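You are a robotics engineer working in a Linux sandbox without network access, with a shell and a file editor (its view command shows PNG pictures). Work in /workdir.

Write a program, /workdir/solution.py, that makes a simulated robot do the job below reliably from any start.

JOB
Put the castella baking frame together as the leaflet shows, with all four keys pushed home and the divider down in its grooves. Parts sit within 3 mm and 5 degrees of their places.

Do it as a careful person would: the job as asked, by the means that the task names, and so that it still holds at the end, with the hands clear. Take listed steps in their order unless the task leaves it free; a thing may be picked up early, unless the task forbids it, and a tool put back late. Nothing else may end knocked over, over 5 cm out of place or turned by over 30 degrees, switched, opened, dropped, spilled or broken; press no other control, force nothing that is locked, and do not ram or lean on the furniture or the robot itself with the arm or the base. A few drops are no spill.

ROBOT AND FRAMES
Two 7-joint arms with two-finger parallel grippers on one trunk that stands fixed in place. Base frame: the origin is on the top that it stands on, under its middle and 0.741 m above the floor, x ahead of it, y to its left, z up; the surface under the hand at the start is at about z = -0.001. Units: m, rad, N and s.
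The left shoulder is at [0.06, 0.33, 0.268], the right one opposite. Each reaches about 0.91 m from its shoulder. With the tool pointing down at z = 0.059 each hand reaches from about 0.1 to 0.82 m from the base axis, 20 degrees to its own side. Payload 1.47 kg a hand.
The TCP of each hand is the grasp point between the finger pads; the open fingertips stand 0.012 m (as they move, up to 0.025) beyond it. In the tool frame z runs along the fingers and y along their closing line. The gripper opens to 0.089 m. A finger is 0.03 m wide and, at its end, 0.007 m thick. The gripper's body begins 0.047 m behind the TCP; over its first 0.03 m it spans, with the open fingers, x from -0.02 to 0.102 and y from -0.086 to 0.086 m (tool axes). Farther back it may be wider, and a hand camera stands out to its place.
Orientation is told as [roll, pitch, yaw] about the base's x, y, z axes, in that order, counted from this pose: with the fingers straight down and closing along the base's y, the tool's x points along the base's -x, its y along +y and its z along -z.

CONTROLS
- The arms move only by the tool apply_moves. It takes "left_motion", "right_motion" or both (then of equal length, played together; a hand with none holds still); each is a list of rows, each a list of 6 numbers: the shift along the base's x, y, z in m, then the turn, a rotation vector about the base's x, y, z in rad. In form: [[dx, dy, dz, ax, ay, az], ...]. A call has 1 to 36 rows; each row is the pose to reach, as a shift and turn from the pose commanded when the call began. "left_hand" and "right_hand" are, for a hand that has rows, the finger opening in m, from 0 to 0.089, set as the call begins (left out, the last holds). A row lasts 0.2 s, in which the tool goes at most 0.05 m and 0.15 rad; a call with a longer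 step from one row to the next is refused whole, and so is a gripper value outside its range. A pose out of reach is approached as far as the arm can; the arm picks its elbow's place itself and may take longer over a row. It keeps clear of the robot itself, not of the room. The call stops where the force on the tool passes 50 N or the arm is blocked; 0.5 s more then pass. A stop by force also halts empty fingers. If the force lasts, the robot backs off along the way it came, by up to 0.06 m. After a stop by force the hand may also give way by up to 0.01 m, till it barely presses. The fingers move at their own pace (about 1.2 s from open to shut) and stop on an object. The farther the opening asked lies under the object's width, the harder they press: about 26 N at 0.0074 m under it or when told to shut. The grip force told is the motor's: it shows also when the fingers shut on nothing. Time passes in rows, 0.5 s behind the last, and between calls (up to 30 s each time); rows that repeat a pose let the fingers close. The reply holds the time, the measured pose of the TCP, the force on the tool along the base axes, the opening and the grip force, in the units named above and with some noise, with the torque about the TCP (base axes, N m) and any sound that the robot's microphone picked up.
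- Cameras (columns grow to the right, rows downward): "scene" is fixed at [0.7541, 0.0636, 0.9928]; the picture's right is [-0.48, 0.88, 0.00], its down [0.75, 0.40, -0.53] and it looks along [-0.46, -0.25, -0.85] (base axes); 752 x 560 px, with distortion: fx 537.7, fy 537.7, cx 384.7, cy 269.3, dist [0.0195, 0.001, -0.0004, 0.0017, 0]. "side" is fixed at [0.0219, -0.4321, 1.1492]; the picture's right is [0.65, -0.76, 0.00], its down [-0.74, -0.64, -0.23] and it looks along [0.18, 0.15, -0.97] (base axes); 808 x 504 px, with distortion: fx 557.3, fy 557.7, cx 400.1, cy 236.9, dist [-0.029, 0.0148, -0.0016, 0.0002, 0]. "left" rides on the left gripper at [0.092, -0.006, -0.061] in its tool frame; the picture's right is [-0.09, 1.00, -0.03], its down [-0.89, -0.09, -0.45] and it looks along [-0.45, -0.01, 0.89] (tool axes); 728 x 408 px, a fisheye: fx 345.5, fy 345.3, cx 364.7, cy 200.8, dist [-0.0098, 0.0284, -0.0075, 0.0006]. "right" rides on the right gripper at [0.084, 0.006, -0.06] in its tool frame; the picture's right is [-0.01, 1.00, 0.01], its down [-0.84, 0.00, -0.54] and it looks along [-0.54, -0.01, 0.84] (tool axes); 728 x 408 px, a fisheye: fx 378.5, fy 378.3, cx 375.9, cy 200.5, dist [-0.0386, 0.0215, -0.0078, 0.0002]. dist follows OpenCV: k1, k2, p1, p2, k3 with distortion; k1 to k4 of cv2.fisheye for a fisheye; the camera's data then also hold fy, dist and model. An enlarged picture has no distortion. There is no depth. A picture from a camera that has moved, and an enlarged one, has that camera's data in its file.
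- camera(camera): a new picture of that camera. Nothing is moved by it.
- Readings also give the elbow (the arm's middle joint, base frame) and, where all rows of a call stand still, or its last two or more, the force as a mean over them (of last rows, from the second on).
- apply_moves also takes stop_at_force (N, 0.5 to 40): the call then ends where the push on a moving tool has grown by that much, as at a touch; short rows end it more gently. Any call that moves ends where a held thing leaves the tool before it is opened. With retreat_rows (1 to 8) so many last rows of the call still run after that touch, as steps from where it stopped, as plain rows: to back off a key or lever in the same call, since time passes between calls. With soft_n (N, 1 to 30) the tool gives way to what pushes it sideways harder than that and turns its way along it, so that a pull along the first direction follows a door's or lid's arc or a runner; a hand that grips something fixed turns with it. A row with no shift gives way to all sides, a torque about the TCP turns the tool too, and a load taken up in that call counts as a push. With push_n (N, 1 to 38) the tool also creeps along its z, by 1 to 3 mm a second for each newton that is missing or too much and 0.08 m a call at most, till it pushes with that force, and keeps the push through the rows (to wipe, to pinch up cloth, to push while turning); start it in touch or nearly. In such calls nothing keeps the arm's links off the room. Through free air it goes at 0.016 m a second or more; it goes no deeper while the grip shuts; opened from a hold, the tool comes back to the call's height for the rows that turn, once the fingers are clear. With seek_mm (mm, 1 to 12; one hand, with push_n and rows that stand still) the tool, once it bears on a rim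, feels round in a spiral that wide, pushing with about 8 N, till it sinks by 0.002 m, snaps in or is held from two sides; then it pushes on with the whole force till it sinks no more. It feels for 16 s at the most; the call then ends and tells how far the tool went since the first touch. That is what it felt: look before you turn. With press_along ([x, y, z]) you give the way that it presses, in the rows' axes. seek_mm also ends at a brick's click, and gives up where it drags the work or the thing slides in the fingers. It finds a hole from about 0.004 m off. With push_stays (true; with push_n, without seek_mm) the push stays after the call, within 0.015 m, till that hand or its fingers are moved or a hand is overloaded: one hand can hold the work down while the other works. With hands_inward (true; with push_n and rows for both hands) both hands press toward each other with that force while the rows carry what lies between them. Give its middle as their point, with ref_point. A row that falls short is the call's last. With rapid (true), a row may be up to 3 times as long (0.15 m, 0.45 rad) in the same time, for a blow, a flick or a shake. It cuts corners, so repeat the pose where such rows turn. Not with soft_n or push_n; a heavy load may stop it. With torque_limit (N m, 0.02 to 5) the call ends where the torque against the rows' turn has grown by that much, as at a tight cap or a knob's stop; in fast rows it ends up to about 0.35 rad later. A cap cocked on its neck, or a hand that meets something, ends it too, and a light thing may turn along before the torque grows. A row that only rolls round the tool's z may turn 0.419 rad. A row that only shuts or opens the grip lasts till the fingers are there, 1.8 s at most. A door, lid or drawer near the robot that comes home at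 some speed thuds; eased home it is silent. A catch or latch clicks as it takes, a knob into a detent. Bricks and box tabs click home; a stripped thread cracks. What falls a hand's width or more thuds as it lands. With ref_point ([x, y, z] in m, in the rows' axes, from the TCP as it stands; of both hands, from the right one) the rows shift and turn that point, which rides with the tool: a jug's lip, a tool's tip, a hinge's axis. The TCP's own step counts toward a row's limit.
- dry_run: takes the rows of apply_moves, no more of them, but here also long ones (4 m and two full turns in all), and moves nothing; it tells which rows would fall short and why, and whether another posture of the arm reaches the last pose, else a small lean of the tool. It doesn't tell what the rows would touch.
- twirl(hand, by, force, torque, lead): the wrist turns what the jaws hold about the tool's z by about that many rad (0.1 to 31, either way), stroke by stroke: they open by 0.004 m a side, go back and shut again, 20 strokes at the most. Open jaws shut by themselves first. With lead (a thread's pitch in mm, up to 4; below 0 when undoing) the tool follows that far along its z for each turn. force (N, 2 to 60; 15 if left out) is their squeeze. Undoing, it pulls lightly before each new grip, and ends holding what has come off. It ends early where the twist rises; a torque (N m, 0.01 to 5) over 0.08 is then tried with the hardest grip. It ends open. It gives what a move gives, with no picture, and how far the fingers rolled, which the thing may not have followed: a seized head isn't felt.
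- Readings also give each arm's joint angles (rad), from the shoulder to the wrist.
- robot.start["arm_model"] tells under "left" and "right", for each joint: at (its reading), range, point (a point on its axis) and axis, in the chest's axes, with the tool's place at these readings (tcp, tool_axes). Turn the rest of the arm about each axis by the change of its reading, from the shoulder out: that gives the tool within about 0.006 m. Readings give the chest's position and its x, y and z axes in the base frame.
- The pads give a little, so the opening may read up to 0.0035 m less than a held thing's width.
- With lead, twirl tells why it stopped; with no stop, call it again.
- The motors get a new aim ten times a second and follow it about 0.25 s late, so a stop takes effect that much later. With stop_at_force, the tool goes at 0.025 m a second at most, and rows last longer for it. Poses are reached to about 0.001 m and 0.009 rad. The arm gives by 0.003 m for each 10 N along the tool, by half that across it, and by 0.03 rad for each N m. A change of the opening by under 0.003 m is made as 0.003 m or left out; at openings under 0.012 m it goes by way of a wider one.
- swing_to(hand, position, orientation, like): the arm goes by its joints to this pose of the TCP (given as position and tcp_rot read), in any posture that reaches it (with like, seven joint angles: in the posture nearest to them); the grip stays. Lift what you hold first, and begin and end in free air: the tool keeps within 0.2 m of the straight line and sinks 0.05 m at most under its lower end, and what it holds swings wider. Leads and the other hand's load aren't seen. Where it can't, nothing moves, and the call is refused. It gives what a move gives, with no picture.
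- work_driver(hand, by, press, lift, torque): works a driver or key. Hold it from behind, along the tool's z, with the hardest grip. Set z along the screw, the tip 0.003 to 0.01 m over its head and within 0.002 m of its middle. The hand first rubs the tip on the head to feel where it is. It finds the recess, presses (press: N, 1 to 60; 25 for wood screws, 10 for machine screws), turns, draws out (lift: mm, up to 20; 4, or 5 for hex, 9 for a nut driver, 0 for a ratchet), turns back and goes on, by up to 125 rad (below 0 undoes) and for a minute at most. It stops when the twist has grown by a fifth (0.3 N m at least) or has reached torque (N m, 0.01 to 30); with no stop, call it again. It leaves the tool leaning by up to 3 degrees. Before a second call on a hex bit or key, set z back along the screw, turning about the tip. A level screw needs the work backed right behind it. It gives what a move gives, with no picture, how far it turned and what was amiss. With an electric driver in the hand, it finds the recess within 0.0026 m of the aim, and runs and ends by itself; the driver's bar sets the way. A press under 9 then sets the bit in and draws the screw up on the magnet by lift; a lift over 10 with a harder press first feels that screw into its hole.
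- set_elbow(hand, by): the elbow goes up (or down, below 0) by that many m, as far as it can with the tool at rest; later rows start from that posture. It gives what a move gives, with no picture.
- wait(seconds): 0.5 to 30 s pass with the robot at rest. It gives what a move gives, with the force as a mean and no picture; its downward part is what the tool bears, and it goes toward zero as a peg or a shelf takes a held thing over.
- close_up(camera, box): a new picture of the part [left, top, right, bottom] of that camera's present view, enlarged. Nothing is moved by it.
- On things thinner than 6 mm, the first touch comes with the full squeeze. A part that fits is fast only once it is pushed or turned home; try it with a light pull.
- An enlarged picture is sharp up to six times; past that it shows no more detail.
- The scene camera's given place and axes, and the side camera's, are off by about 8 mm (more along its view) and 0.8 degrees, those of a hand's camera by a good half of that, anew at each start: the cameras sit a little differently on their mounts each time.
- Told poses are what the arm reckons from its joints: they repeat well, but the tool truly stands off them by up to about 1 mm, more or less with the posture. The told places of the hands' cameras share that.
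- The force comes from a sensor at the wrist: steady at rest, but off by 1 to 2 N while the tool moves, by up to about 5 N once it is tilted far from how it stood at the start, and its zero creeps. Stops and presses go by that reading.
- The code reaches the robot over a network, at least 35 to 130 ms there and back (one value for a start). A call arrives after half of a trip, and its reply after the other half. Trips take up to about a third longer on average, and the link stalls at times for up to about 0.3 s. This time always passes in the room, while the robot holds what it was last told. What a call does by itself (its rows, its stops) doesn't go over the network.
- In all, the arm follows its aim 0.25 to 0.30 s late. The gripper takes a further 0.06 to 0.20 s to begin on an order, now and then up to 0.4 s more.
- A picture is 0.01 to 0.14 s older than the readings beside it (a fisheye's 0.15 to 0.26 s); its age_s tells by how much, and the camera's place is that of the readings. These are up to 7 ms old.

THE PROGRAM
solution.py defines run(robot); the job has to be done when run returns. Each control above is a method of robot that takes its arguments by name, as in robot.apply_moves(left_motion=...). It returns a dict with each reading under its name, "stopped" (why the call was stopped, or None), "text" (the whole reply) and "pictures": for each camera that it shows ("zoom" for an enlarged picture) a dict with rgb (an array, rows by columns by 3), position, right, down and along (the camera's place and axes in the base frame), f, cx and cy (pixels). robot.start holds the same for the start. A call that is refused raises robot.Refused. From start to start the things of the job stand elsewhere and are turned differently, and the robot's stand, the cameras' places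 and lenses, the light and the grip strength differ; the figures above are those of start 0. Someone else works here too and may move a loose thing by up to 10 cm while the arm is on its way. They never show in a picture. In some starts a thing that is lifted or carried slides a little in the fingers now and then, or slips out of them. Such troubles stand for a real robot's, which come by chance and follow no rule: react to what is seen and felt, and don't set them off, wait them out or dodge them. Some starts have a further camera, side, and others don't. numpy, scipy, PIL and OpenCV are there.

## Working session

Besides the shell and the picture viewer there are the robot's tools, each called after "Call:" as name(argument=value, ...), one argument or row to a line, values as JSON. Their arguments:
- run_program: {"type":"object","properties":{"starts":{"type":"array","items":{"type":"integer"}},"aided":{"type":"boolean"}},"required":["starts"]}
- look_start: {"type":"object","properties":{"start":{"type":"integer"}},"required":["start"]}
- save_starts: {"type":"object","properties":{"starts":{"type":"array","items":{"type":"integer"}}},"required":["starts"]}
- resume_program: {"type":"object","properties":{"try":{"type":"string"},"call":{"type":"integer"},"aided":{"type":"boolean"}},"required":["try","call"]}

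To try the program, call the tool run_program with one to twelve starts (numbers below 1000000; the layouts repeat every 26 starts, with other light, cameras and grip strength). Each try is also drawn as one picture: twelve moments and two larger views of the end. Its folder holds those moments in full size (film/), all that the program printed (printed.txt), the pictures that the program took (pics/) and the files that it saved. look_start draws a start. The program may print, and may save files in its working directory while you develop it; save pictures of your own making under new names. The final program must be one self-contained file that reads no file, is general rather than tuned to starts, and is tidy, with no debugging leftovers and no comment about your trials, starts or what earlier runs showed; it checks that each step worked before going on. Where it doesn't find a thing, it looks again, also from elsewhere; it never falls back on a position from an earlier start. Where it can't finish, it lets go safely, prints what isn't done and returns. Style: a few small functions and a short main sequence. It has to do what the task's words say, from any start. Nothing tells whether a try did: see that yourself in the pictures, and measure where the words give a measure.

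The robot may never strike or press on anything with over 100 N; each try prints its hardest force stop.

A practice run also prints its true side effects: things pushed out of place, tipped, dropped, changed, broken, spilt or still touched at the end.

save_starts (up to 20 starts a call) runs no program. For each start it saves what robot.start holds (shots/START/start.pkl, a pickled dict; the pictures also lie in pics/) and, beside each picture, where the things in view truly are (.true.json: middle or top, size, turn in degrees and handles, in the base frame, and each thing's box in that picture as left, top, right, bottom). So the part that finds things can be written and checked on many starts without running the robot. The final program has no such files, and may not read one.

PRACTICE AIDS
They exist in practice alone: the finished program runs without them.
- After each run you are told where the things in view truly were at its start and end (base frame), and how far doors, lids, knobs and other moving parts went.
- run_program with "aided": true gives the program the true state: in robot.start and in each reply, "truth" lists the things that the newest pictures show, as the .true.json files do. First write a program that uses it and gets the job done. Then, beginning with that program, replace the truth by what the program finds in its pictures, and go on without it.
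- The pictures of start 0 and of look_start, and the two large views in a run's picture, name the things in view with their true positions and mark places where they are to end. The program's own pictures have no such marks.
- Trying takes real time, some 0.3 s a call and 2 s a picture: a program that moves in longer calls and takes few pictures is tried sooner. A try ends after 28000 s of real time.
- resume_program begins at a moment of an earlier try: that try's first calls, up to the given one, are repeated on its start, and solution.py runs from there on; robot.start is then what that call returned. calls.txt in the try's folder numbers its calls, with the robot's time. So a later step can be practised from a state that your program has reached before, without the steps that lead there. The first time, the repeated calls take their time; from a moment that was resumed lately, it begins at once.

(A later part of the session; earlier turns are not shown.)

```bash
cd /workdir && cat dev/p4_vision.py
```

```text
from p3_robot import *


# ---------------------------------------------------------------- fitting parts to pictures

CERTAIN = 0.6       # the support at which a part counts as seen
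STANDING = pose(turn=[NIL])
LYING = pose(turn=np.array([X, -X, Y, -Y]) * np.pi / 2)
SLIDING = np.diag([0.01, 0.01, 0, 0, 0, 0.1])
FREE = np.diag([0.01, 0.01, 0.005, 0.1, 0.1, 0.3])
IN_FINGERS = np.diag([0.005, 0.001, 0.005, 0.015, 0.1, 0.015])


def find_edges(cell, view, part, solid, reach):
    """Looks across the part's visible edges for those in the picture.

    Returns the indices and places of the edge points, the directions looked in, how far off the
    picture's edges lie, how clear they are, and the size of a pixel there.
    """
    points = apply(part.T, part.shape.points * cell.scale)
    tangents, inward = (v @ part.T[:3, :3].T for v in (part.shape.tangents, part.shape.inward))
    across = np.cross(tangents, unit(points - place(view.T)))
    index = np.flatnonzero(view.sees(points, solid) & (norm(across, axis=1) > 0.25))
    if len(index) < 4:
        return None
    points, across = points[index], (unit(across) * np.where(dot(across, inward) < 0, -1, 1)[:, None])[index]
    outline = dot(across, inward[index]) > 0.7
    points += across * (part.shape.bevels[index] * outline * np.median(abs(across @ part.T[:3, :3]), 1))[:, None]
    pixels, beside, ahead = view.project(np.array([points, points + across * MM, points + tangents[index] * MM]))[0]
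    grain = MM / norm(beside - pixels, axis=1)
    span = np.clip(reach / grain, 1.8, 30)[:, None]
    steps = np.arange(-int(span.max()) - 4, int(span.max()) + 5)
    grid = pixels[:, None] + steps[:, None] * unit(beside - pixels)[:, None]
    colour = sum(cv2.remap(view.rgb, (grid + k * unit(ahead - pixels)[:, None]).astype(np.float32), None,
                           cv2.INTER_LINEAR, borderMode=cv2.BORDER_REPLICATE) for k in (-1.5, 0, 1.5)) / 3
    slope = norm(colour[:, 2:] - colour[:, :-2], axis=2)
    before, here, after = slope[:, :-2], slope[:, 1:-1], slope[:, 2:]
    contrast = here / (norm(colour[:, 2:-2], axis=2) + 60)
    wood = np.maximum(sample(view.wood, grid), 0.7 * (part.shape is KEY) * (colour.max(2) < 70))
    clear = contrast ** 2 / (contrast ** 2 + 0.05 ** 2) * wood[:, 4:] * (1 - 0.3 * wood[:, :-4])
    offset = steps[2:-2] + (after - before) / np.maximum(4 * here - 2 * before - 2 * after, 1e-6)
    clear *= (here > before) & (here >= after) & (abs(offset) < span)
    best = np.arange(len(index)), np.argmax(clear * np.exp(-(steps[2:-2] / span) ** 2), axis=1)
    return index, points, across, offset[best].clip(-40, 40) * grain, clear[best], grain


def freedom(cell, part):
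    """How the part may be off its pose, as columns of shifts and turns."""
    for hand in cell.hands:
        if hand.load is part and not part.resting:
            return np.kron(np.eye(2), hand.T[:3, :3]) @ IN_FINGERS
    return SLIDING if part.resting else FREE


def fit(cell, views, parts, reaches, fixed=(), calibrate=False):
    """Moves the parts and nudges the views till their edges agree, looking so many mm far in each round.

    The fixed views stay put. To calibrate, the cameras' errors, the board's level and the parts'
    scale are fitted too.
    """
    spreads = {part: freedom(cell, part) for part in parts}
    spreads[cell] = np.diag([0.02, 0.1, 0, 0, 0, 0]) * calibrate
    for view in views:
        spreads[view] = np.diag([0.7, 0.7, 0.7, 1.8, 1.8, 1.8]) * MM * (view not in fixed)
        spreads[view.camera] = np.diag([8, 8, 8, 14, 14, 14]) * MM * calibrate
    slots = {owner: np.arange(6) + 6 * k for k, owner in enumerate(spreads)}
    state = np.concatenate([np.linalg.pinv(spreads[o]) @ getattr(o, "error", np.zeros(6)) for o in spreads])
    for reach in np.array(reaches) * MM:
        normal, pull, solid = np.eye(len(state)), -state, cell.solid({*cell.parts, *parts})
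        for view, part in itertools.product(views, parts):
            if found := find_edges(cell, view, part, solid, reach):
                _, points, across, miss, clear, grain = found
                lens, lever = view.T, points - place(part.T)
                blind = -np.c_[across, np.cross(points - place(lens), across)]
                growth = dot(across, lever + Z * part.resting * (part.T[2, 3] - cell.level)) / cell.scale
                effects = {part: np.c_[across, np.cross(lever, across)], view: blind,
                           view.camera: blind @ np.kron(np.eye(2), lens[:3, :3]),
                           cell: np.c_[across[:, 2] * part.resting, growth, np.zeros((len(points), 4))]}
                effect = np.hstack([effects[owner] @ spreads[owner] for owner in effects])
                weight = clear / (1 + (miss / np.hypot(0.4 * grain, 0.3 * reach)) ** 2) / np.hypot(1.5 * grain, MM) ** 2
                slot = np.concatenate([slots[owner] for owner in effects])
                normal[np.ix_(slot, slot)] += effect.T * weight @ effect
                pull[slot] += effect.T * weight @ miss
        step = np.linalg.solve(normal, pull)
        state += step
        for owner, spread in spreads.items():
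            owner.nudge(spread @ step[slots[owner]])
        for part in {*cell.parts, *parts}:
            part.T = cell.settled(part.shape, part.T) if calibrate and part.resting else part.T


def support(cell, views, part):
    """How well the pictures bear the part out, from 0 to 1, and on how many edge points that rests."""
    hits, counts, solid = np.zeros(3), np.zeros(3), cell.solid({*cell.parts, part})
    for view in views:
        if found := find_edges(cell, view, part, solid, MM):
            index, _, _, miss, clear, grain = found
            kind, worth = abs(part.shape.tangents[index]).argmax(1), np.minimum(MM / grain, 1) ** 2
            hits += np.bincount(kind, worth * np.minimum(clear / 0.5, 1) * (abs(miss) < np.hypot(grain, 0.5 * MM)), 3)
            counts += np.bincount(kind, worth, 3)
    weights = np.sqrt(counts)
    return hits / np.maximum(counts, 1) @ weights / max(weights.sum(), 1), counts.sum()


# ---------------------------------------------------------------- searching for parts

def edge_field(view, blur):
    """The direction (as a doubled angle) and clearness of the wood's edges around each pixel."""
    bright = norm(view.rgb, axis=2) + 60
    gx, gy = (cv2.Sobel(view.rgb, cv2.CV_32F, *order) / 4 for order in ((1, 0), (0, 1)))
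    field = np.dstack([dot(gx, gx) - dot(gy, gy), 2 * dot(gx, gy)])
    field *= (cv2.dilate(view.wood, np.ones((3, 3))) / (norm(field, axis=2) + (0.08 * bright) ** 2))[..., None]
    return (cv2.GaussianBlur(field, (0, 0), blur) * max(1, blur / 1.5)).astype(np.float16)


def rating(cell, views, shape, at):
    """A function that rates poses of the shape near a place by the edges and wood that the pictures show."""
    fields = [edge_field(view, np.clip(2 * MM * view.focal[0] / norm(at - place(view.T)), 1.2, 7)) for view in views]
    kind = abs(shape.tangents).argmax(1)
    odds = np.bincount(kind)[kind] ** -0.5
    picked = np.random.default_rng(0).choice(len(kind), 64, replace=False, p=odds / odds.sum())
    local = np.concatenate([shape.points[picked], shape.points[picked] + MM * shape.tangents[picked], shape.inside[:24]])

    def rate(poses):
        points, total, looks = apply(poses, local * cell.scale).astype(np.float32), 0, 0.5
        for view, field in zip(views, fields):
            pixels, seen = view.project(points)
            x, y = np.moveaxis(unit(pixels[:, 64:128] - pixels[:, :64]), -1, 0)
            edges = dot(sample(field, pixels[:, :64]), np.stack([y * y - x * x, -2 * x * y], -1)).clip(0)
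            bare = 1 - sample(view.maybe_wood, pixels[:, 128:])
            total += (edges * seen[:, :64]).mean(1) - 0.5 * (bare * seen[:, 128:]).mean(1)
            looks += seen.mean(1)
        return total / looks

    return rate


def evolve(poses, rate, shape, spread, rounds=6):
    """The best distinct poses that come of varying the best of these again and again."""
    rng, scores = np.random.default_rng(0), rate(poses)
    for k in range(rounds + 1):
        order = np.argsort(-scores)[:600]
        marks = np.c_[place(poses[order]), (abs(poses[order, :3, :3]) * shape.half).reshape(-1, 9)]
        beaten = np.tril(cdist(marks, marks) < 8 * MM, -1).any(1)
        kept = order[~beaten][:max(4, 24 - 4 * k)]
        if k == rounds:
            return poses[kept]
        steps = rng.normal(size=(300 // len(kept), len(kept), 6)) @ spread.T * 0.6 * 0.72 ** k
        young = moved(poses[kept], steps[..., :3], steps[..., 3:]).reshape(-1, 4, 4)
        poses, scores = np.concatenate([poses[kept], young]), np.r_[scores[kept], rate(young)]


class Hull:
    """The cubes over the board that look like wood in all pictures, or all but a few."""
    CUBE = 0.005

    def __init__(self, cell, views, slack):
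        corner = np.r_[-cell.board_half - 0.14, cell.level - cell.board[2, 3] - 0.012]
        self.T, self.size = cell.board @ pose(corner), (np.r_[-2 * corner[:2], 0.16] / self.CUBE).astype(int)
        cubes = np.indices(self.size - 2, np.int16).reshape(3, -1).T + 1
        points, misses = apply(self.T.astype(np.float32), cubes * np.float32(self.CUBE)), np.zeros(len(cubes), np.float32)
        for view in views:
            pixels, seen = view.project(points)
            misses += seen * (1 - sample(cv2.dilate(view.maybe_wood, np.ones((slack, slack))), pixels) ** 2)
            cubes, points, misses = (a[misses < 2.5] for a in (cubes, points, misses))
        hits = []
        for view in views:
            (pixels, seen), rays = view.project(points), points - place(view.T)
            behind = points + rays * ((cell.level - points[:, 2]) / np.minimum(rays[:, 2], -MM))[:, None]
            hits.append(seen * sample(view.wood * (1 - view.hidden), pixels) ** 2 * cell.on_board(behind, -0.11))
        kept = np.sum(hits, 0) > 1
        self.cubes, self.points, self.misses, self.hits = cubes[kept], points[kept], misses[kept], np.array(hits)[:, kept]
        self.cell, self.views, self.odds = cell, views, np.zeros(self.size)

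    def focus_on(self, shape):
        """Rates each cube by the shape's wood seen through it that no known thing accounts for."""
        known = np.concatenate([grown(self.cell.bulk(self.cell.parts), 1.5 * MM), self.cell.furniture[:1]])
        fresh, red, looks = 0, 0, 0.5
        for view, hit in zip(self.views, self.hits):
            (pixels, seen), rays = view.project(self.points), self.points - place(view.T)
            ahead = first_hit(place(view.T), unit(rays), known)
            seen = seen * (ahead > norm(rays, axis=1)) * (1 - sample(view.hidden, pixels))
            fresh += hit * np.where(np.isinf(ahead), 1, 0.1)
            red += seen * sample(view.redwood, pixels)
            looks += seen
        odds = (red / looks) ** 2 * (1 - 0.5 ** self.hits.sum(0)) if shape is KEY else 1 - 0.5 ** fresh
        self.odds[tuple(self.cubes.T)] = odds * 0.45 ** self.misses * ~covered(self.points, known)

    def fill(self, shape, poses):
        cubes = np.rint(apply(inv(self.T) @ poses, shape.inside * self.cell.scale) / self.CUBE).astype(int)
        return self.odds[tuple(np.moveaxis(cubes.clip(0, self.size - 1), -1, 0))].mean(-1)

    def guesses(self, shape, faces, resting, count=40000):
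        """Poses of the shape, on one of these faces, that lie well inside the hull."""
        rng, odds = np.random.default_rng(0), self.odds[tuple(self.cubes.T)] ** 3 + 1e-9
        if not len(odds):
            raise Setback(f"no {shape.name} is in sight")
        at = rng.choice(self.points, count, p=odds / odds.sum()) + rng.normal(0, 3 * MM, (count, 3))
        poses = pose(at, Z * rng.uniform(0, 2 * np.pi, (count, 1))) @ rng.choice(faces, count) @ pose(-shape.bulk[0, 3])
        poses = self.cell.settled(shape, poses) if resting else poses
        fills = np.concatenate([self.fill(shape, batch) for batch in np.array_split(poses, 10)])
        return poses[np.argsort(-fills)[:1500]]


def distinct(cell, part):
    """Whether the part takes up room of its own, and not that of a known part."""
    return covered(apply(part.T, part.shape.inside * cell.scale), cell.solid(cell.parts)).mean() < 0.4


def best_fit(cell, views, shape, poses, resting, reaches=(5, 4, 3, 2, 1), calibrate=False):
    """The part that fits the pictures best from one of the poses, and its support."""
    tuned = [cell, *views, *cell.cameras.values()]
    before, results = [vars(owner).copy() for owner in tuned], []
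    for T in poses:
        part = Part(shape, T, resting)
        fit(cell, views, [part], reaches, calibrate=calibrate)
        results.append((part, support(cell, views, part)[0] * distinct(cell, part), [vars(owner).copy() for owner in tuned]))
        for owner, values in zip(tuned, before):
            vars(owner).update(values)
    part, score, after = max(results, key=lambda result: result[1])
    for owner, values in zip(tuned, after if calibrate else before):
        vars(owner).update(values)
    return part, score


def find(cell, views, hull, shape, **fitting):
    """The likeliest part of this shape among the wood that no known part accounts for, and its support."""
    lying = LYING if shape is KEY else LYING[:2]
    stances = (STANDING, True), (lying, True), (np.concatenate([STANDING, lying]), False)
    hull.focus_on(shape)
    best = None, -1
    for faces, resting in (*stances, (pose(turn=Rotation.random(2000, 0).as_rotvec()), False)):
        guesses = hull.guesses(shape, faces, resting)
        rate = rating(cell, views, shape, place(guesses[0]))
        poses = evolve(guesses, lambda T: rate(T) + 0.4 * hull.fill(shape, T), shape, SLIDING if resting else FREE)
        part, _ = best_fit(cell, views, shape, poses[:3], resting, **fitting)
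        best = max(best, best_fit(cell, views, shape, part.T @ shape.similar, resting, (2, 1, 1)), key=lambda r: r[1])
        if best[1] > CERTAIN + 0.05 or fitting:
            break
    return best


# ---------------------------------------------------------------- looking

KIT = [SIDE, SIDE, HOLDER, END, END, DIVIDER, KEY, KEY, KEY, KEY]


def overview(cell, count):
    """Pictures of the whole board from both hands and from the fixed cameras."""
    views = []
    for hand in cell.hands:
        hand.other.park()
        spots = np.linspace(-0.36, 0.36, count)[:, None] * X + cell.rng.normal(0, 0.02, (count, 3)) + 0.04 * Z
        views += scan(hand, apply(cell.board, spots), 0.34, 0.28)
    cell.hands[-1].park()
    return views + [cell.picture(name) for name in cell.cameras if name not in ("left", "right")]


def inspect(cell, spot, count):
    """Close pictures of a spot from both hands."""
    views = []
    for hand in cell.hands:
        hand.other.park()
        views += scan(hand, [spot] * count, 0.2, cell.level + 0.16)
    return views


def calibrate(cell, views):
    """Finds the board, and learns the cameras' errors and the parts' size from one long side."""
    cell.find_bench(views)
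    cell.parts, cell.scale, cell.level = [], 1.0, cell.board[2, 3]
    for camera in cell.cameras.values():
        camera.error = np.zeros(6)
    side, score = find(cell, views, Hull(cell, views, 7), SIDE, reaches=(14, 12, 10, 8, 6, 5, 4, 3, 2, 2), calibrate=True)
    if score < CERTAIN:
        raise Setback("no long side is in sight")
    cell.parts = [side]
    take_stock(cell, views)
    middle = np.mean([hand.shoulder for hand in cell.hands], 0) + 0.35 * X
    views += inspect(cell, min((place(part.T) for part in cell.parts), key=lambda at: norm(at - middle)), 4)
    fit(cell, views, cell.parts, (4, 3, 2, 2, 1, 1), calibrate=True)
    cell.calibrated = True


def take_stock(cell, views):
    """Searches the pictures for the parts that are not known, and looks closer where they leave doubt."""
    hull = Hull(cell, views, 3 if cell.calibrated else 5)
    for k, shape in enumerate(KIT):
        if len(cell.of(shape)) == KIT[:k].count(shape):
            part, score = find(cell, views, hull, shape)
            if score < CERTAIN:
                views += inspect(cell, place(part.T), 2)
                hull = Hull(cell, views, 3)
                part, score = find(cell, views, hull, shape)
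            note("found", shape.name, place(part.T), part.T[2, :3], score)
            if score >= CERTAIN:
                cell.parts.append(part)
            elif shape is not KEY:
                raise Setback(f"a {shape.name} is nowhere to be seen")
            if not cell.calibrated and shape is not KEY:
                fit(cell, views, cell.parts, (6, 4, 3, 2), calibrate=True)
                hull = Hull(cell, views, 3) if shape is HOLDER else hull


def relocate(cell, views, part):
    """Fits the part anew, searching around where it was."""
    spread, expected, trials = freedom(cell, part), part.T, []
    guesses = moved(part.T, *np.split(cell.rng.normal(size=(600, 6)) @ spread.T, 2, 1))
    guesses = evolve(guesses, rating(cell, views, part.shape, place(part.T)), part.shape, spread)[:2]
    turned = expected @ KEY.similar[1:] if part.shape is KEY and not part.resting else ()
    for part.T in (expected, *turned, *guesses):
        fit(cell, views, [part], (3, 2, 2, 1, 1), views)
        score, count = support(cell, views, part)
        surprise = min(norm(np.linalg.pinv(spread) @ change(expected, part.T)), 3)
        trials.append((score * count / (count + 5) - 0.05 * surprise, part.T))
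    note("    relocate", part.shape.name, [t[0] for t in trials])
    part.T = max(trials, key=lambda trial: trial[0])[1]


def refit(cell, views, parts, fixed=()):
    fit(cell, views, [part for part in parts if part.resting and part.shape is not KEY], (5, 4, 3, 2, 1), fixed)
    for part in parts:
        relocate(cell, views, part)
    fit(cell, views, parts, (2, 1, 1), fixed)


def measure_upright_key(cell, views, key):
    """Measures how the key stands and which way round: in a hole it is plumb, with its hidden shank on the hole's side."""
    def merit(T):
        key.T = T
        off = norm((holes - apply(T, KEY.bulk[1:, 3] * cell.scale))[:, :2], axis=1).min()
        return support(cell, views, key)[0] - 6 * min(off, 0.012) - 0.08 * (not near(T, plumb(T), MM, 0.002))

    holes = np.concatenate([apply(part.T, part.shape.holes * cell.scale) for part in cell.parts])
    key.resting = False
    fit(cell, views, [key], (3, 2, 2, 1), views)
    key.T = max((*(plumb(key.T) @ KEY.similar), *(key.T @ KEY.similar)), key=merit)
    note("    key", support(cell, views, key)[0], key.T[2, :3], true_error(key))


def confirm(cell, views):
    """Fits the known parts anew, and forgets those that are not clearly seen."""
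    for part in cell.parts:
        part.resting &= bool(near(part.T, plumb(part.T), MM, 0.002))
    refit(cell, views, cell.parts)
    record(cell, views, cell.parts)
    scores, cell.parts = {part: support(cell, views, part)[0] for part in cell.parts}, []
    for part in sorted(scores, key=scores.get, reverse=True):
        if scores[part] > CERTAIN + 0.08 and distinct(cell, part):
            cell.parts.append(part)


def survey(cell):
    """Finds out where every part is."""
    views = overview(cell, 4 if cell.calibrated else 5)
    if cell.calibrated:
        confirm(cell, views)
        take_stock(cell, views)
    else:
        calibrate(cell, views)
    for part in cell.parts:
        flat = cell.settled(part.shape, plumb(part.T))
        if part.shape is KEY and part.T[2, 2] > 0.99:
            measure_upright_key(cell, views, part)
        elif near(part.T, flat, 1.5 * MM, 0.02):
            part.T = flat
        part.resting = True


def find_again(cell, part):
    """Searches close pictures for a part that has been pushed about."""
    views = inspect(cell, place(part.T), 2)
    cell.parts.remove(part)
    found, score = find(cell, views, Hull(cell, views, 3), part.shape)
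    note("again", part.shape.name, change(part.T, found.T) / MM, score, true_error(found))
    cell.parts.append(part)
    if score < CERTAIN:
        raise Setback(f"a {part.shape.name} is not where it was")
    part.T = found.T


def look(hand, parts, watched=False):
    """Measures these parts and the hand's load with its camera, and with the other hand's if that is watching."""
    cell, load = hand.cell, hand.load
    views = [cell.picture(owner.name) for owner in (hand, hand.other)[:1 + watched]]
    parts = [part for part in cell.parts if part is load or part in parts and support(cell, views, part)[1] > 40]
    before = [part.T for part in parts]  # debug
    refit(cell, views, parts, views[:1])
    record(cell, views, parts, before)
    screens = np.concatenate([cell.furniture, grown(views[0].screens, 0.006)])
    for part in parts if load else cell.parts:
        inside = apply(part.T, part.shape.inside * cell.scale)
        wood = sample(views[0].wood, views[0].project(inside[views[0].sees(inside, screens)])[0])
        least = CERTAIN - 0.1 * (part.shape is KEY and part.resting)
        if (support(cell, views, part)[0] < least) if part in parts else (1 - wood).sum() > 0.4 * len(inside):
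            raise Setback(f"a {part.shape.name} is not where it was")
    if load:
        hand.hold = inv(hand.T) @ load.T


def watch(hand, spot):
    """Has the other hand look at the spot under this one from the side; returns whether it can."""
    cell, watcher = hand.cell, hand.other
    tools = moved(hand.aim, Z * np.c_[[-0.09, -0.045, 0]])
    swept = np.concatenate(hand.body(tools, hand.joints(tools), 0.04))
    screens = np.concatenate([hand.standing(), cell.solid(part for part in cell.parts if part is not hand.load)])

    def dislike(angles, eyes):
        body = watcher.body(eyes @ inv(watcher.bracket), angles, watcher.opening)
        free = np.isinf(first_hit(spot, -axis(eyes, 2), screens)) & (gap(body, swept, 0.025) >= 0.025)
        return np.where(free, 0.05 * norm(angles - watcher.angles, axis=1) - 4 * abs(axis(eyes, 2) @ axis(hand.aim, 1)), np.inf)

    return aim_camera(watcher, spot, 0.2, dislike)


def study(hand, parts):
    """Measures how the parts stand to each other, in one picture from above."""
    def dislike(angles, eyes):
        return 0.1 * norm(angles - hand.angles, axis=1) + np.arccos(-eyes[:, 2, 2].clip(-1, 1))

    hand.other.park()
    if not aim_camera(hand, np.mean([place(part.T) for part in parts], 0), 0.27, dislike):
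        raise Setback(f"the {hand.name} hand finds no place to look from")
    look(hand, parts)
```

```bash
cd /workdir && cat dev/p5_handling.py
```

```text
from p4_vision import *


# ---------------------------------------------------------------- gripping and carrying

HOVER = 0.065
PAD = np.hstack(choices(np.arange(-14, 15, 2), 0, np.arange(-29, 0, 2))) * MM      # spots on a pad, from its tip
Grasp = collections.namedtuple("Grasp", "approach hold width opening cost")


def grasps(cell, shape, T):
    """All ways to grip a part that lies at T, as one Grasp of arrays, the best first.

    approach is the open tool's pose in the part's frame, hold the part's pose in the shut tool's
    frame. They differ where the tool leans out to reach a plank, which then tips to the fingers.
    """
    middle, half = shape.bulk[0, 3:] * cell.scale
    up, found = np.argmax(abs(T[2, :3])), []
    for across in (k for k in range(3) if k != up and half[k] < 0.04):
        y, z, width = np.eye(3)[across], -np.eye(3)[up] * np.sign(T[2, up]), 2 * half[across]
        extent = np.clip(half[3 - up - across] + (-0.014 if up == 2 else 0.005), 0, 0.09)
        offsets = np.linspace(-extent, extent, 1 + 2 * int(np.ceil(extent / (0.01 if shape is KEY else 0.023))))
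        rolls = (0, 0.18, -0.18, 0.32, -0.32, 0.46, -0.46) if up == 2 and shape is not KEY else (0,)
        offset, pitch, share, roll, spare, flip = choices(offsets, (0, 0.3, -0.3, 0.55, -0.55, 0.8, -0.8), (0.95, 0.72, 0.5),
                                                          rolls, (0.018, 0.011, 0.006), (0, np.pi))
        depth = share * half[2] if up == 2 else share * (2 * half[up] - 1.4 * MM) - 0.015 * np.sin(abs(pitch))
        grip = (framed(middle - z * half[up], np.cross(y, z), y, z) @ pose(offset * X + depth * Z, pitch * Y)
                @ pose(-fingertip(width) * Z, flip * Z))
        opening = np.minimum(width + spare + 0.09 * abs(roll), WIDEST)
        touched = (abs(apply(grip, PAD + fingertip(width) * Z) - middle) < half).all(2).sum(1, keepdims=True)
        cost = (abs(offset) * 14 + abs(pitch) * 1.5 + abs(roll) * 8 + (1 - share) * 2.5 + 0.008 / spare + 60 * width
                + np.where(touched > 9, 30 / (touched + 1), np.inf))
        found.append((pose(-0.004 * abs(roll) * z, roll * np.cross(y, z)) @ grip, inv(grip),
                      np.full(len(grip), width), opening[:, 0], cost[:, 0]))
    every = Grasp(*map(np.concatenate, zip(*found)))
    every.cost[:] += cell.rng.exponential(cell.unrest, len(every.cost))
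    return pick(every, np.argsort(every.cost)[:np.isfinite(every.cost).sum()])


def pick(every, index):
    return Grasp(*(column[index] for column in every))


def within_reach(hand, tools):
    steep = tools[..., 2, 2] < -0.6
    steep[steep] = hand.reaches(tools[steep]) & hand.reaches(moved(tools[steep], HOVER * Z))
    return steep


def room_from_above(hand, tools, openings, obstacles):
    """The least clearance on the way straight down to each tool pose."""
    room = np.zeros(len(tools))
    for opening in np.unique(openings):
        ways = moved(tools[openings == opening, None], Z * np.c_[[0, 0.3, 0.6, 1]] * HOVER)
        room[openings == opening] = hand.room(ways, opening, obstacles).min(1)
    return room


def free_grasps(hand, shape, T, obstacles):
    """The hand's grasps, square to the faces, that are in reach and free on a part at T."""
    every = grasps(hand.cell, shape, T)
    every = pick(every, near(every.approach @ every.hold, np.eye(4), MM, 0.01))
    every = pick(every, within_reach(hand, T @ every.approach))
    obstacles = np.concatenate([obstacles, hand.other.parked, placed(T, shape.bulk, hand.cell.scale)])
    return pick(every, room_from_above(hand, T @ every.approach, every.opening, obstacles) > MM)


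def plan_carry(cell, part, start, goals):
    """A hand, a grasp and one of the goals such that the part can be taken from `start` and put there."""
    every = grasps(cell, part.shape, start)
    takes, puts = start @ every.approach, goals[:, None] @ inv(every.hold)
    others, plans = cell.bulk(p for p in cell.parts if p is not part), []
    for hand in cell.hands:
        obstacles = np.concatenate([others, hand.other.parked])
        usable = np.flatnonzero(within_reach(hand, takes))
        pairs = np.argwhere(within_reach(hand, puts[:, usable]).T)
        for first in range(0, len(pairs), 120):
            k, goal = usable[pairs[first:first + 120, 0]], pairs[first:first + 120, 1]
            room = room_from_above(hand, takes[k], every.opening[k],
                                   np.concatenate([obstacles, placed(start, part.shape.bulk, cell.scale)]))
            room = np.minimum(room, room_from_above(hand, puts[goal, k], every.opening[k], obstacles))
            cost = every.cost[k] + 0.003 / room.clip(1e-6, 0.01) + (1 + puts[goal, k, 2, 2])
            best = np.argmin(cost)
            if room[best] > 0.8 * MM:
                plans.append((cost[best], hand, pick(every, k[best]), goals[goal[best]]))
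                break
    return min(plans, key=lambda plan: plan[0])[1:] if plans else None


def backed_off(approach):
    """Tool poses on the way out of a grasp, along the tool."""
    return approach[..., None, :, :] @ pose(-Z * HOVER * np.c_[[0, 0.5, 1]])


def meeting_place(cell, part, giver, give, receive):
    """A pose of the part, low over a free stretch of the board, at which the hands can hold it in these two grasps."""
    level = Rotation.align_vectors([-Z], [axis(give.approach + receive.approach, 2)])[0].as_rotvec()
    x, y, z, turn = choices(np.arange(-0.36, 0.37, 0.06), (-0.06, 0, 0.06), (0.07, 0.11, 0.16, 0.22), np.arange(0, 6.2, np.pi / 8))
    spots = cell.board @ pose(x * X + y * Y + z * Z, turn * Z) @ pose(turn=level)
    ways = {giver: backed_off(give.approach), giver.other: backed_off(receive.approach)}
    others = cell.bulk(p for p in cell.parts if p is not part)
    for hand, way in ways.items():
        spots = spots[hand.reaches(spots[:, None] @ way, -0.1).all(1)]
        spots = spots[hand.room(spots[:, None] @ way, WIDEST, others).min(1) > 0.015]
    spots = spots[gap(placed(spots, part.shape.bulk, cell.scale), np.concatenate([others, cell.furniture, cell.ground])) > 0.025]
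    below = gap(placed(cell.settled(part.shape, spots), part.shape.bulk, cell.scale), others, 0.1)
    for spot in spots[np.argsort(spots[:, 2, 3] - below)][:60]:
        a, b = (hand.body(spot @ way, hand.joints(spot @ way), 0.04) for hand, way in ways.items())
        if min(gap(a[:, -3:], b[0], 0.04).min(), gap(b[:, -3:], a[0], 0.04).min()) >= 0.04:
            return spot
    return None


def plan_hand_over(cell, part, start, goals):
    """A hand and its grasp to take the part up, the other's grasp to put it at a goal, where they meet, and that goal."""
    def grippers(every):
        return np.array([np.concatenate([*placed(backed_off(approach), np.concatenate([fingers(opening), PALM])),
                                         placed(approach, fingers(width))]) for approach, _, width, opening, _ in zip(*every)])

    others, pairs = cell.bulk(p for p in cell.parts if p is not part), []
    for giver in cell.hands:
        gives = pick(free_grasps(giver, part.shape, start, others), slice(80))
        for goal in goals[:4 if len(gives.cost) else 0]:
            receives = pick(free_grasps(giver.other, part.shape, goal, others), slice(80))
            receiving = grippers(receives)
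            for k, giving in enumerate(grippers(gives) if len(receiving) else ()):
                room = gap(receiving, giving, 0.02)
                pairs += [(gives.cost[k] + receives.cost[j] + 0.01 / room[j], giver, pick(gives, k), pick(receives, j), goal)
                          for j in np.flatnonzero(room > 0.003)]
    for _, giver, give, receive, goal in sorted(pairs, key=lambda pair: pair[0])[:30]:
        if (spot := meeting_place(cell, part, giver, give, receive)) is not None:
            return giver, give, receive, spot, goal
    return None


def take(hand, part, grasp, back=Z):
    """Looks at the part from close by, moves in around it and grips it."""
    if abs(hand.opening - grasp.opening) > 0.002:
        hand.set_opening(grasp.opening)
    hand.travel(moved(part.T @ grasp.approach, HOVER * back))
    planned = part.T
    look(hand, [part])
    if not near(planned, part.T, 0.008, 0.2):
        raise Setback(f"the {part.shape.name} has been moved")
    tool = part.T @ grasp.approach
    hand.glide(moved(tool, 0.04 * back), pause=1)
    if hand.glide(tool, stop_at_force=6) or not near(hand.T, tool, 0.003, 0.05):
        raise Setback(f"the fingers met something beside the {part.shape.name}")
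    hand.set_opening(0)
    note("grip", part.shape.name, hand.opening, grasp.width, hand.reading("ft_force"))
    if not -0.004 < hand.opening - grasp.width < 0.002:
        hand.set_opening(grasp.opening)
        raise Setback(f"the fingers did not close on the {part.shape.name}")
    hand.load, hand.hold, hand.width, hand.loose_width = part, grasp.hold, hand.opening, grasp.opening


def take_up(part, hand, grasp, goal):
    note("lift", part.shape.name, hand.name, grasp.cost, grasp.opening, place(grasp.approach), axis(grasp.approach, 2))
    hand.other.park()
    take(hand, part, grasp)
    part.resting = False
    hand.check_load()
    return hand, goal


def withdraw(hand):
    """Draws the fingers straight up, clear of all the parts, or as far as the wall leaves room for the elbow."""
    way = line(hand.aim, moved(hand.aim, Z * max(hand.cell.level + 0.14 - hand.aim[2, 3], 0.02)), 0.01)[:1:-1]
    hand.glide(way[hand.wall_room(hand.joints(way)).clip(max=0).argmax()], 0.015)


def release(hand):
    hand.load = None
    hand.set_opening(hand.loose_width)


def remoteness(cell, spots):
    """How far the poses are outside the range in which the nearer arm works at ease."""
    span = np.min([norm((place(spots) - hand.shoulder)[..., :2], axis=-1) for hand in cell.hands], 0)
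    return (abs(span - 0.44) - 0.16).clip(0)


def free_spots(cell, part, close_to, enough=0.03):
    """Poses in which the part could be left on the board, clear of the frame's site, the best first."""
    x, y, turn = choices(np.arange(-0.42, 0.42, 0.015), np.arange(-0.15, 0.151, 0.015), np.arange(0, 6.2, np.pi / 12))
    stance = moved(plumb(part.T), -place(part.T))
    spots = cell.settled(part.shape, cell.board @ pose(x * X + y * Y, turn * Z) @ stance)
    spots = spots[cell.on_board(apply(spots, np.c_[[0.7, -0.7]] * part.shape.bulk[0, 4] * cell.scale), 0.012).all(1)]
    solids = placed(spots, part.shape.bulk, cell.scale)
    others = np.concatenate([cell.bulk(p for p in cell.parts if p is not part), cell.furniture, TRUNK])
    room = np.minimum(gap(solids, cell.site, enough) + 0.012, gap(solids, others, enough))
    cost = norm(change(spots, close_to) * [1, 1, 1, 0, 0, 0.05], axis=1) - 10 * room + 3 * remoteness(cell, spots)
    return spots[room > 0.012][np.argsort(cost[room > 0.012])]


def stop_over(cell, part, goals, planner):
    """Moves the part to a place, if there is one, from which the planner can get it to one of the goals."""
    for spot in free_spots(cell, part, goals[0], 0.06)[:1000:23]:
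        if (plan := plan_carry(cell, part, part.T, spot[None])) and planner(cell, part, spot, goals):
            set_down(*take_up(part, *plan))
            break


def hand_over(part, giver, give, receive, spot, goal):
    """One hand takes up the part and passes it to the other, which can so hold upright what had fallen over."""
    note("hand over", place(spot), place(receive.approach), axis(receive.approach, 2))
    take_up(part, giver, give, spot)
    giver.travel(spot @ inv(giver.hold))
    look(giver, [])
    take(giver.other, part, receive, -axis(part.T @ receive.approach, 2))
    release(giver)
    giver.glide(backed_off(giver.aim)[-1], 0.015)
    giver.park()
    return giver.other, goal


def pressing_poses(cell, part):
    """Tool poses that have the shut fingertips on top of the part, those at its middle first."""
    middle, half = part.shape.bulk[0, 3:] * cell.scale
    offsets = np.hstack(choices(*[(0, 0.6, -0.6)] * 3)) * half
    points = apply(part.T, middle + offsets[np.argsort(norm(offsets, axis=1))])
    sky, rays = points[0] + Z, unit(points - points[0] - Z)
    tops = moved(cell.board, sky + rays * first_hit(sky, rays, cell.bulk([part]))[:, None] - place(cell.board))
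    turn, lean = choices(np.arange(16) * np.pi / 8, (0, 0.01, -0.01, 0.25, -0.25, 0.45, -0.45, 0.6, -0.6))
    stances = pose(turn=turn * Z) @ pose(turn=lean * Y) @ pose(fingertip(0) * Z - 0.012 * np.sign(lean) * X) @ DOWN
    return (tops[:, None] @ stances).reshape(-1, 4, 4)


def plan_drag(cell, part):
    """A hand, its pose on top of a fallen part, and a shift that leaves more room to grip the part."""
    others = np.concatenate([cell.bulk(p for p in cell.parts if p is not part), cell.furniture, TRUNK])
    lengths = np.c_[np.arange(0, 0.21, 0.01)]
    shifts = lengths[..., None] * axis(pose(turn=np.c_[np.arange(64)] * np.pi / 32 * Z), 0)
    spots, grasp = moved(part.T, shifts), pick(grasps(cell, part.shape, part.T), slice(2))
    room = gap(placed(spots, part.shape.bulk, cell.scale), others)
    passable = (room > min(room[0, 0], 0) - 2 * MM) & (cell.on_board(place(spots), 0.03) | ~cell.on_board(place(spots[0]), 0.03))
    gripper = placed(spots[:, :, None] @ grasp.approach, np.concatenate([fingers(grasp.opening[0]), PALM]))
    ease = gap(gripper, others, 0.015).max(2) - 0.3 * remoteness(cell, spots) - 0.05 * lengths
    better = (np.cumprod(passable, 0) > 0) & (ease > ease[0, 0] + 0.002)
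    tools = pressing_poses(cell, part)
    for shift, hand in itertools.product(shifts[better][np.argsort(-cell.rng.normal(ease, cell.unrest / 15)[better])][:30], cell.hands):
        ways = moved(tools[:, None], np.array([NIL, shift, 0.03 * Z]))
        ways = ways[hand.reaches(ways, 0.05).all(1)][:300]
        for way in ways[hand.room(ways, 0, np.concatenate([others, hand.other.parked])).min(1) > 0.002][:1]:
            return hand, way[0], shift
    return None


def drag(part, hand, tool, shift):
    """Draws a fallen part along the board with the shut fingers pressed lightly on it."""
    note("drag", part.shape.name, hand.name, shift, axis(tool, 2))
    hand.other.park()
    hand.set_opening(0)
    hand.travel(moved(tool, 0.02 * Z))
    if hand.glide(moved(tool, -0.012 * Z), 0.003, stop_at_force=3):
        hand.glide(hand.aim, pause=4, push_n=8, press_along=[0, 0, -1])
        hand.glide(moved(hand.aim, shift), 0.003, push_n=8, press_along=[0, 0, -1], stop_at_force=12)
        part.T = moved(part.T, (place(hand.T) - place(tool)) * [1, 1, 0])
    withdraw(hand)
    hand.aim = hand.T
    find_again(hand.cell, part)


def cramped(cell, part):
    """Whether the fingers could only just get around the part, or not at all."""
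    others = grown(cell.bulk(p for p in cell.parts if p is not part), 0.003)
    return not any(len(free_grasps(hand, part.shape, part.T, others).cost) for hand in cell.hands)


def lift(cell, part, goals, drags=2):
    """Gets the part into a grip that suits one of the goals, if it can; returns the hand and that goal."""
    alike = (goals[:, None] @ part.shape.alike).reshape(-1, 4, 4)
    way_out = functools.cache(lambda: drags and abs(part.T[2, 2]) < 0.95 and plan_drag(cell, part))
    if not (part.fallen and cramped(cell, part) and way_out()):
        for planner, action in ((plan_carry, take_up), (plan_hand_over, hand_over)):
            plan = planner(cell, part, part.T, alike)
            if not plan and (action is hand_over if part.fallen else part.shape is not KEY):
                stop_over(cell, part, alike, planner)
                plan = planner(cell, part, part.T, alike)
            if plan:
                return action(part, *plan)
    if not way_out():
        return None
    drag(part, *way_out())
    return lift(cell, part, goals, drags - 1)


def set_down(hand, goal):
    """Stands the hand's load on the board."""
    part = hand.load
    hand.travel(moved(goal, 0.03 * Z) @ inv(hand.hold))
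    look(hand, [])
    hand.glide(moved(goal, 0.02 * Z) @ inv(hand.hold), 0.01, pause=1)
    hand.glide(goal @ inv(hand.hold), 0.002, stop_at_force=5)
    note("set down", change(goal, part.T) / MM)
    part.T, part.resting = goal, True
    release(hand)
    withdraw(hand)


def let_go(hand):
    """Leaves what the hand holds on a roomy place near by, and draws the hand up."""
    cell, part = hand.cell, hand.load
    if part and not part.resting and not hand.other.load:
        attempt(hand.other.park)
        spots = free_spots(cell, part, part.T, 0.09)
        spots = spots[cell.on_board(place(spots), 0.07) & within_reach(hand, spots @ inv(hand.hold))][:3000:7]
        for spot in spots[hand.present_room(moved(spots, 0.02 * Z) @ inv(hand.hold)) > 0.012][:1]:
            attempt(set_down, hand, spot)
        if hand.load:
            attempt(lambda: hand.glide(cell.settled(part.shape, part.T) @ inv(hand.hold), stop_at_force=3))
    if hand.load:
        release(hand)
    if hand.aim[2, 3] < cell.level + 0.135:
        withdraw(hand)
```

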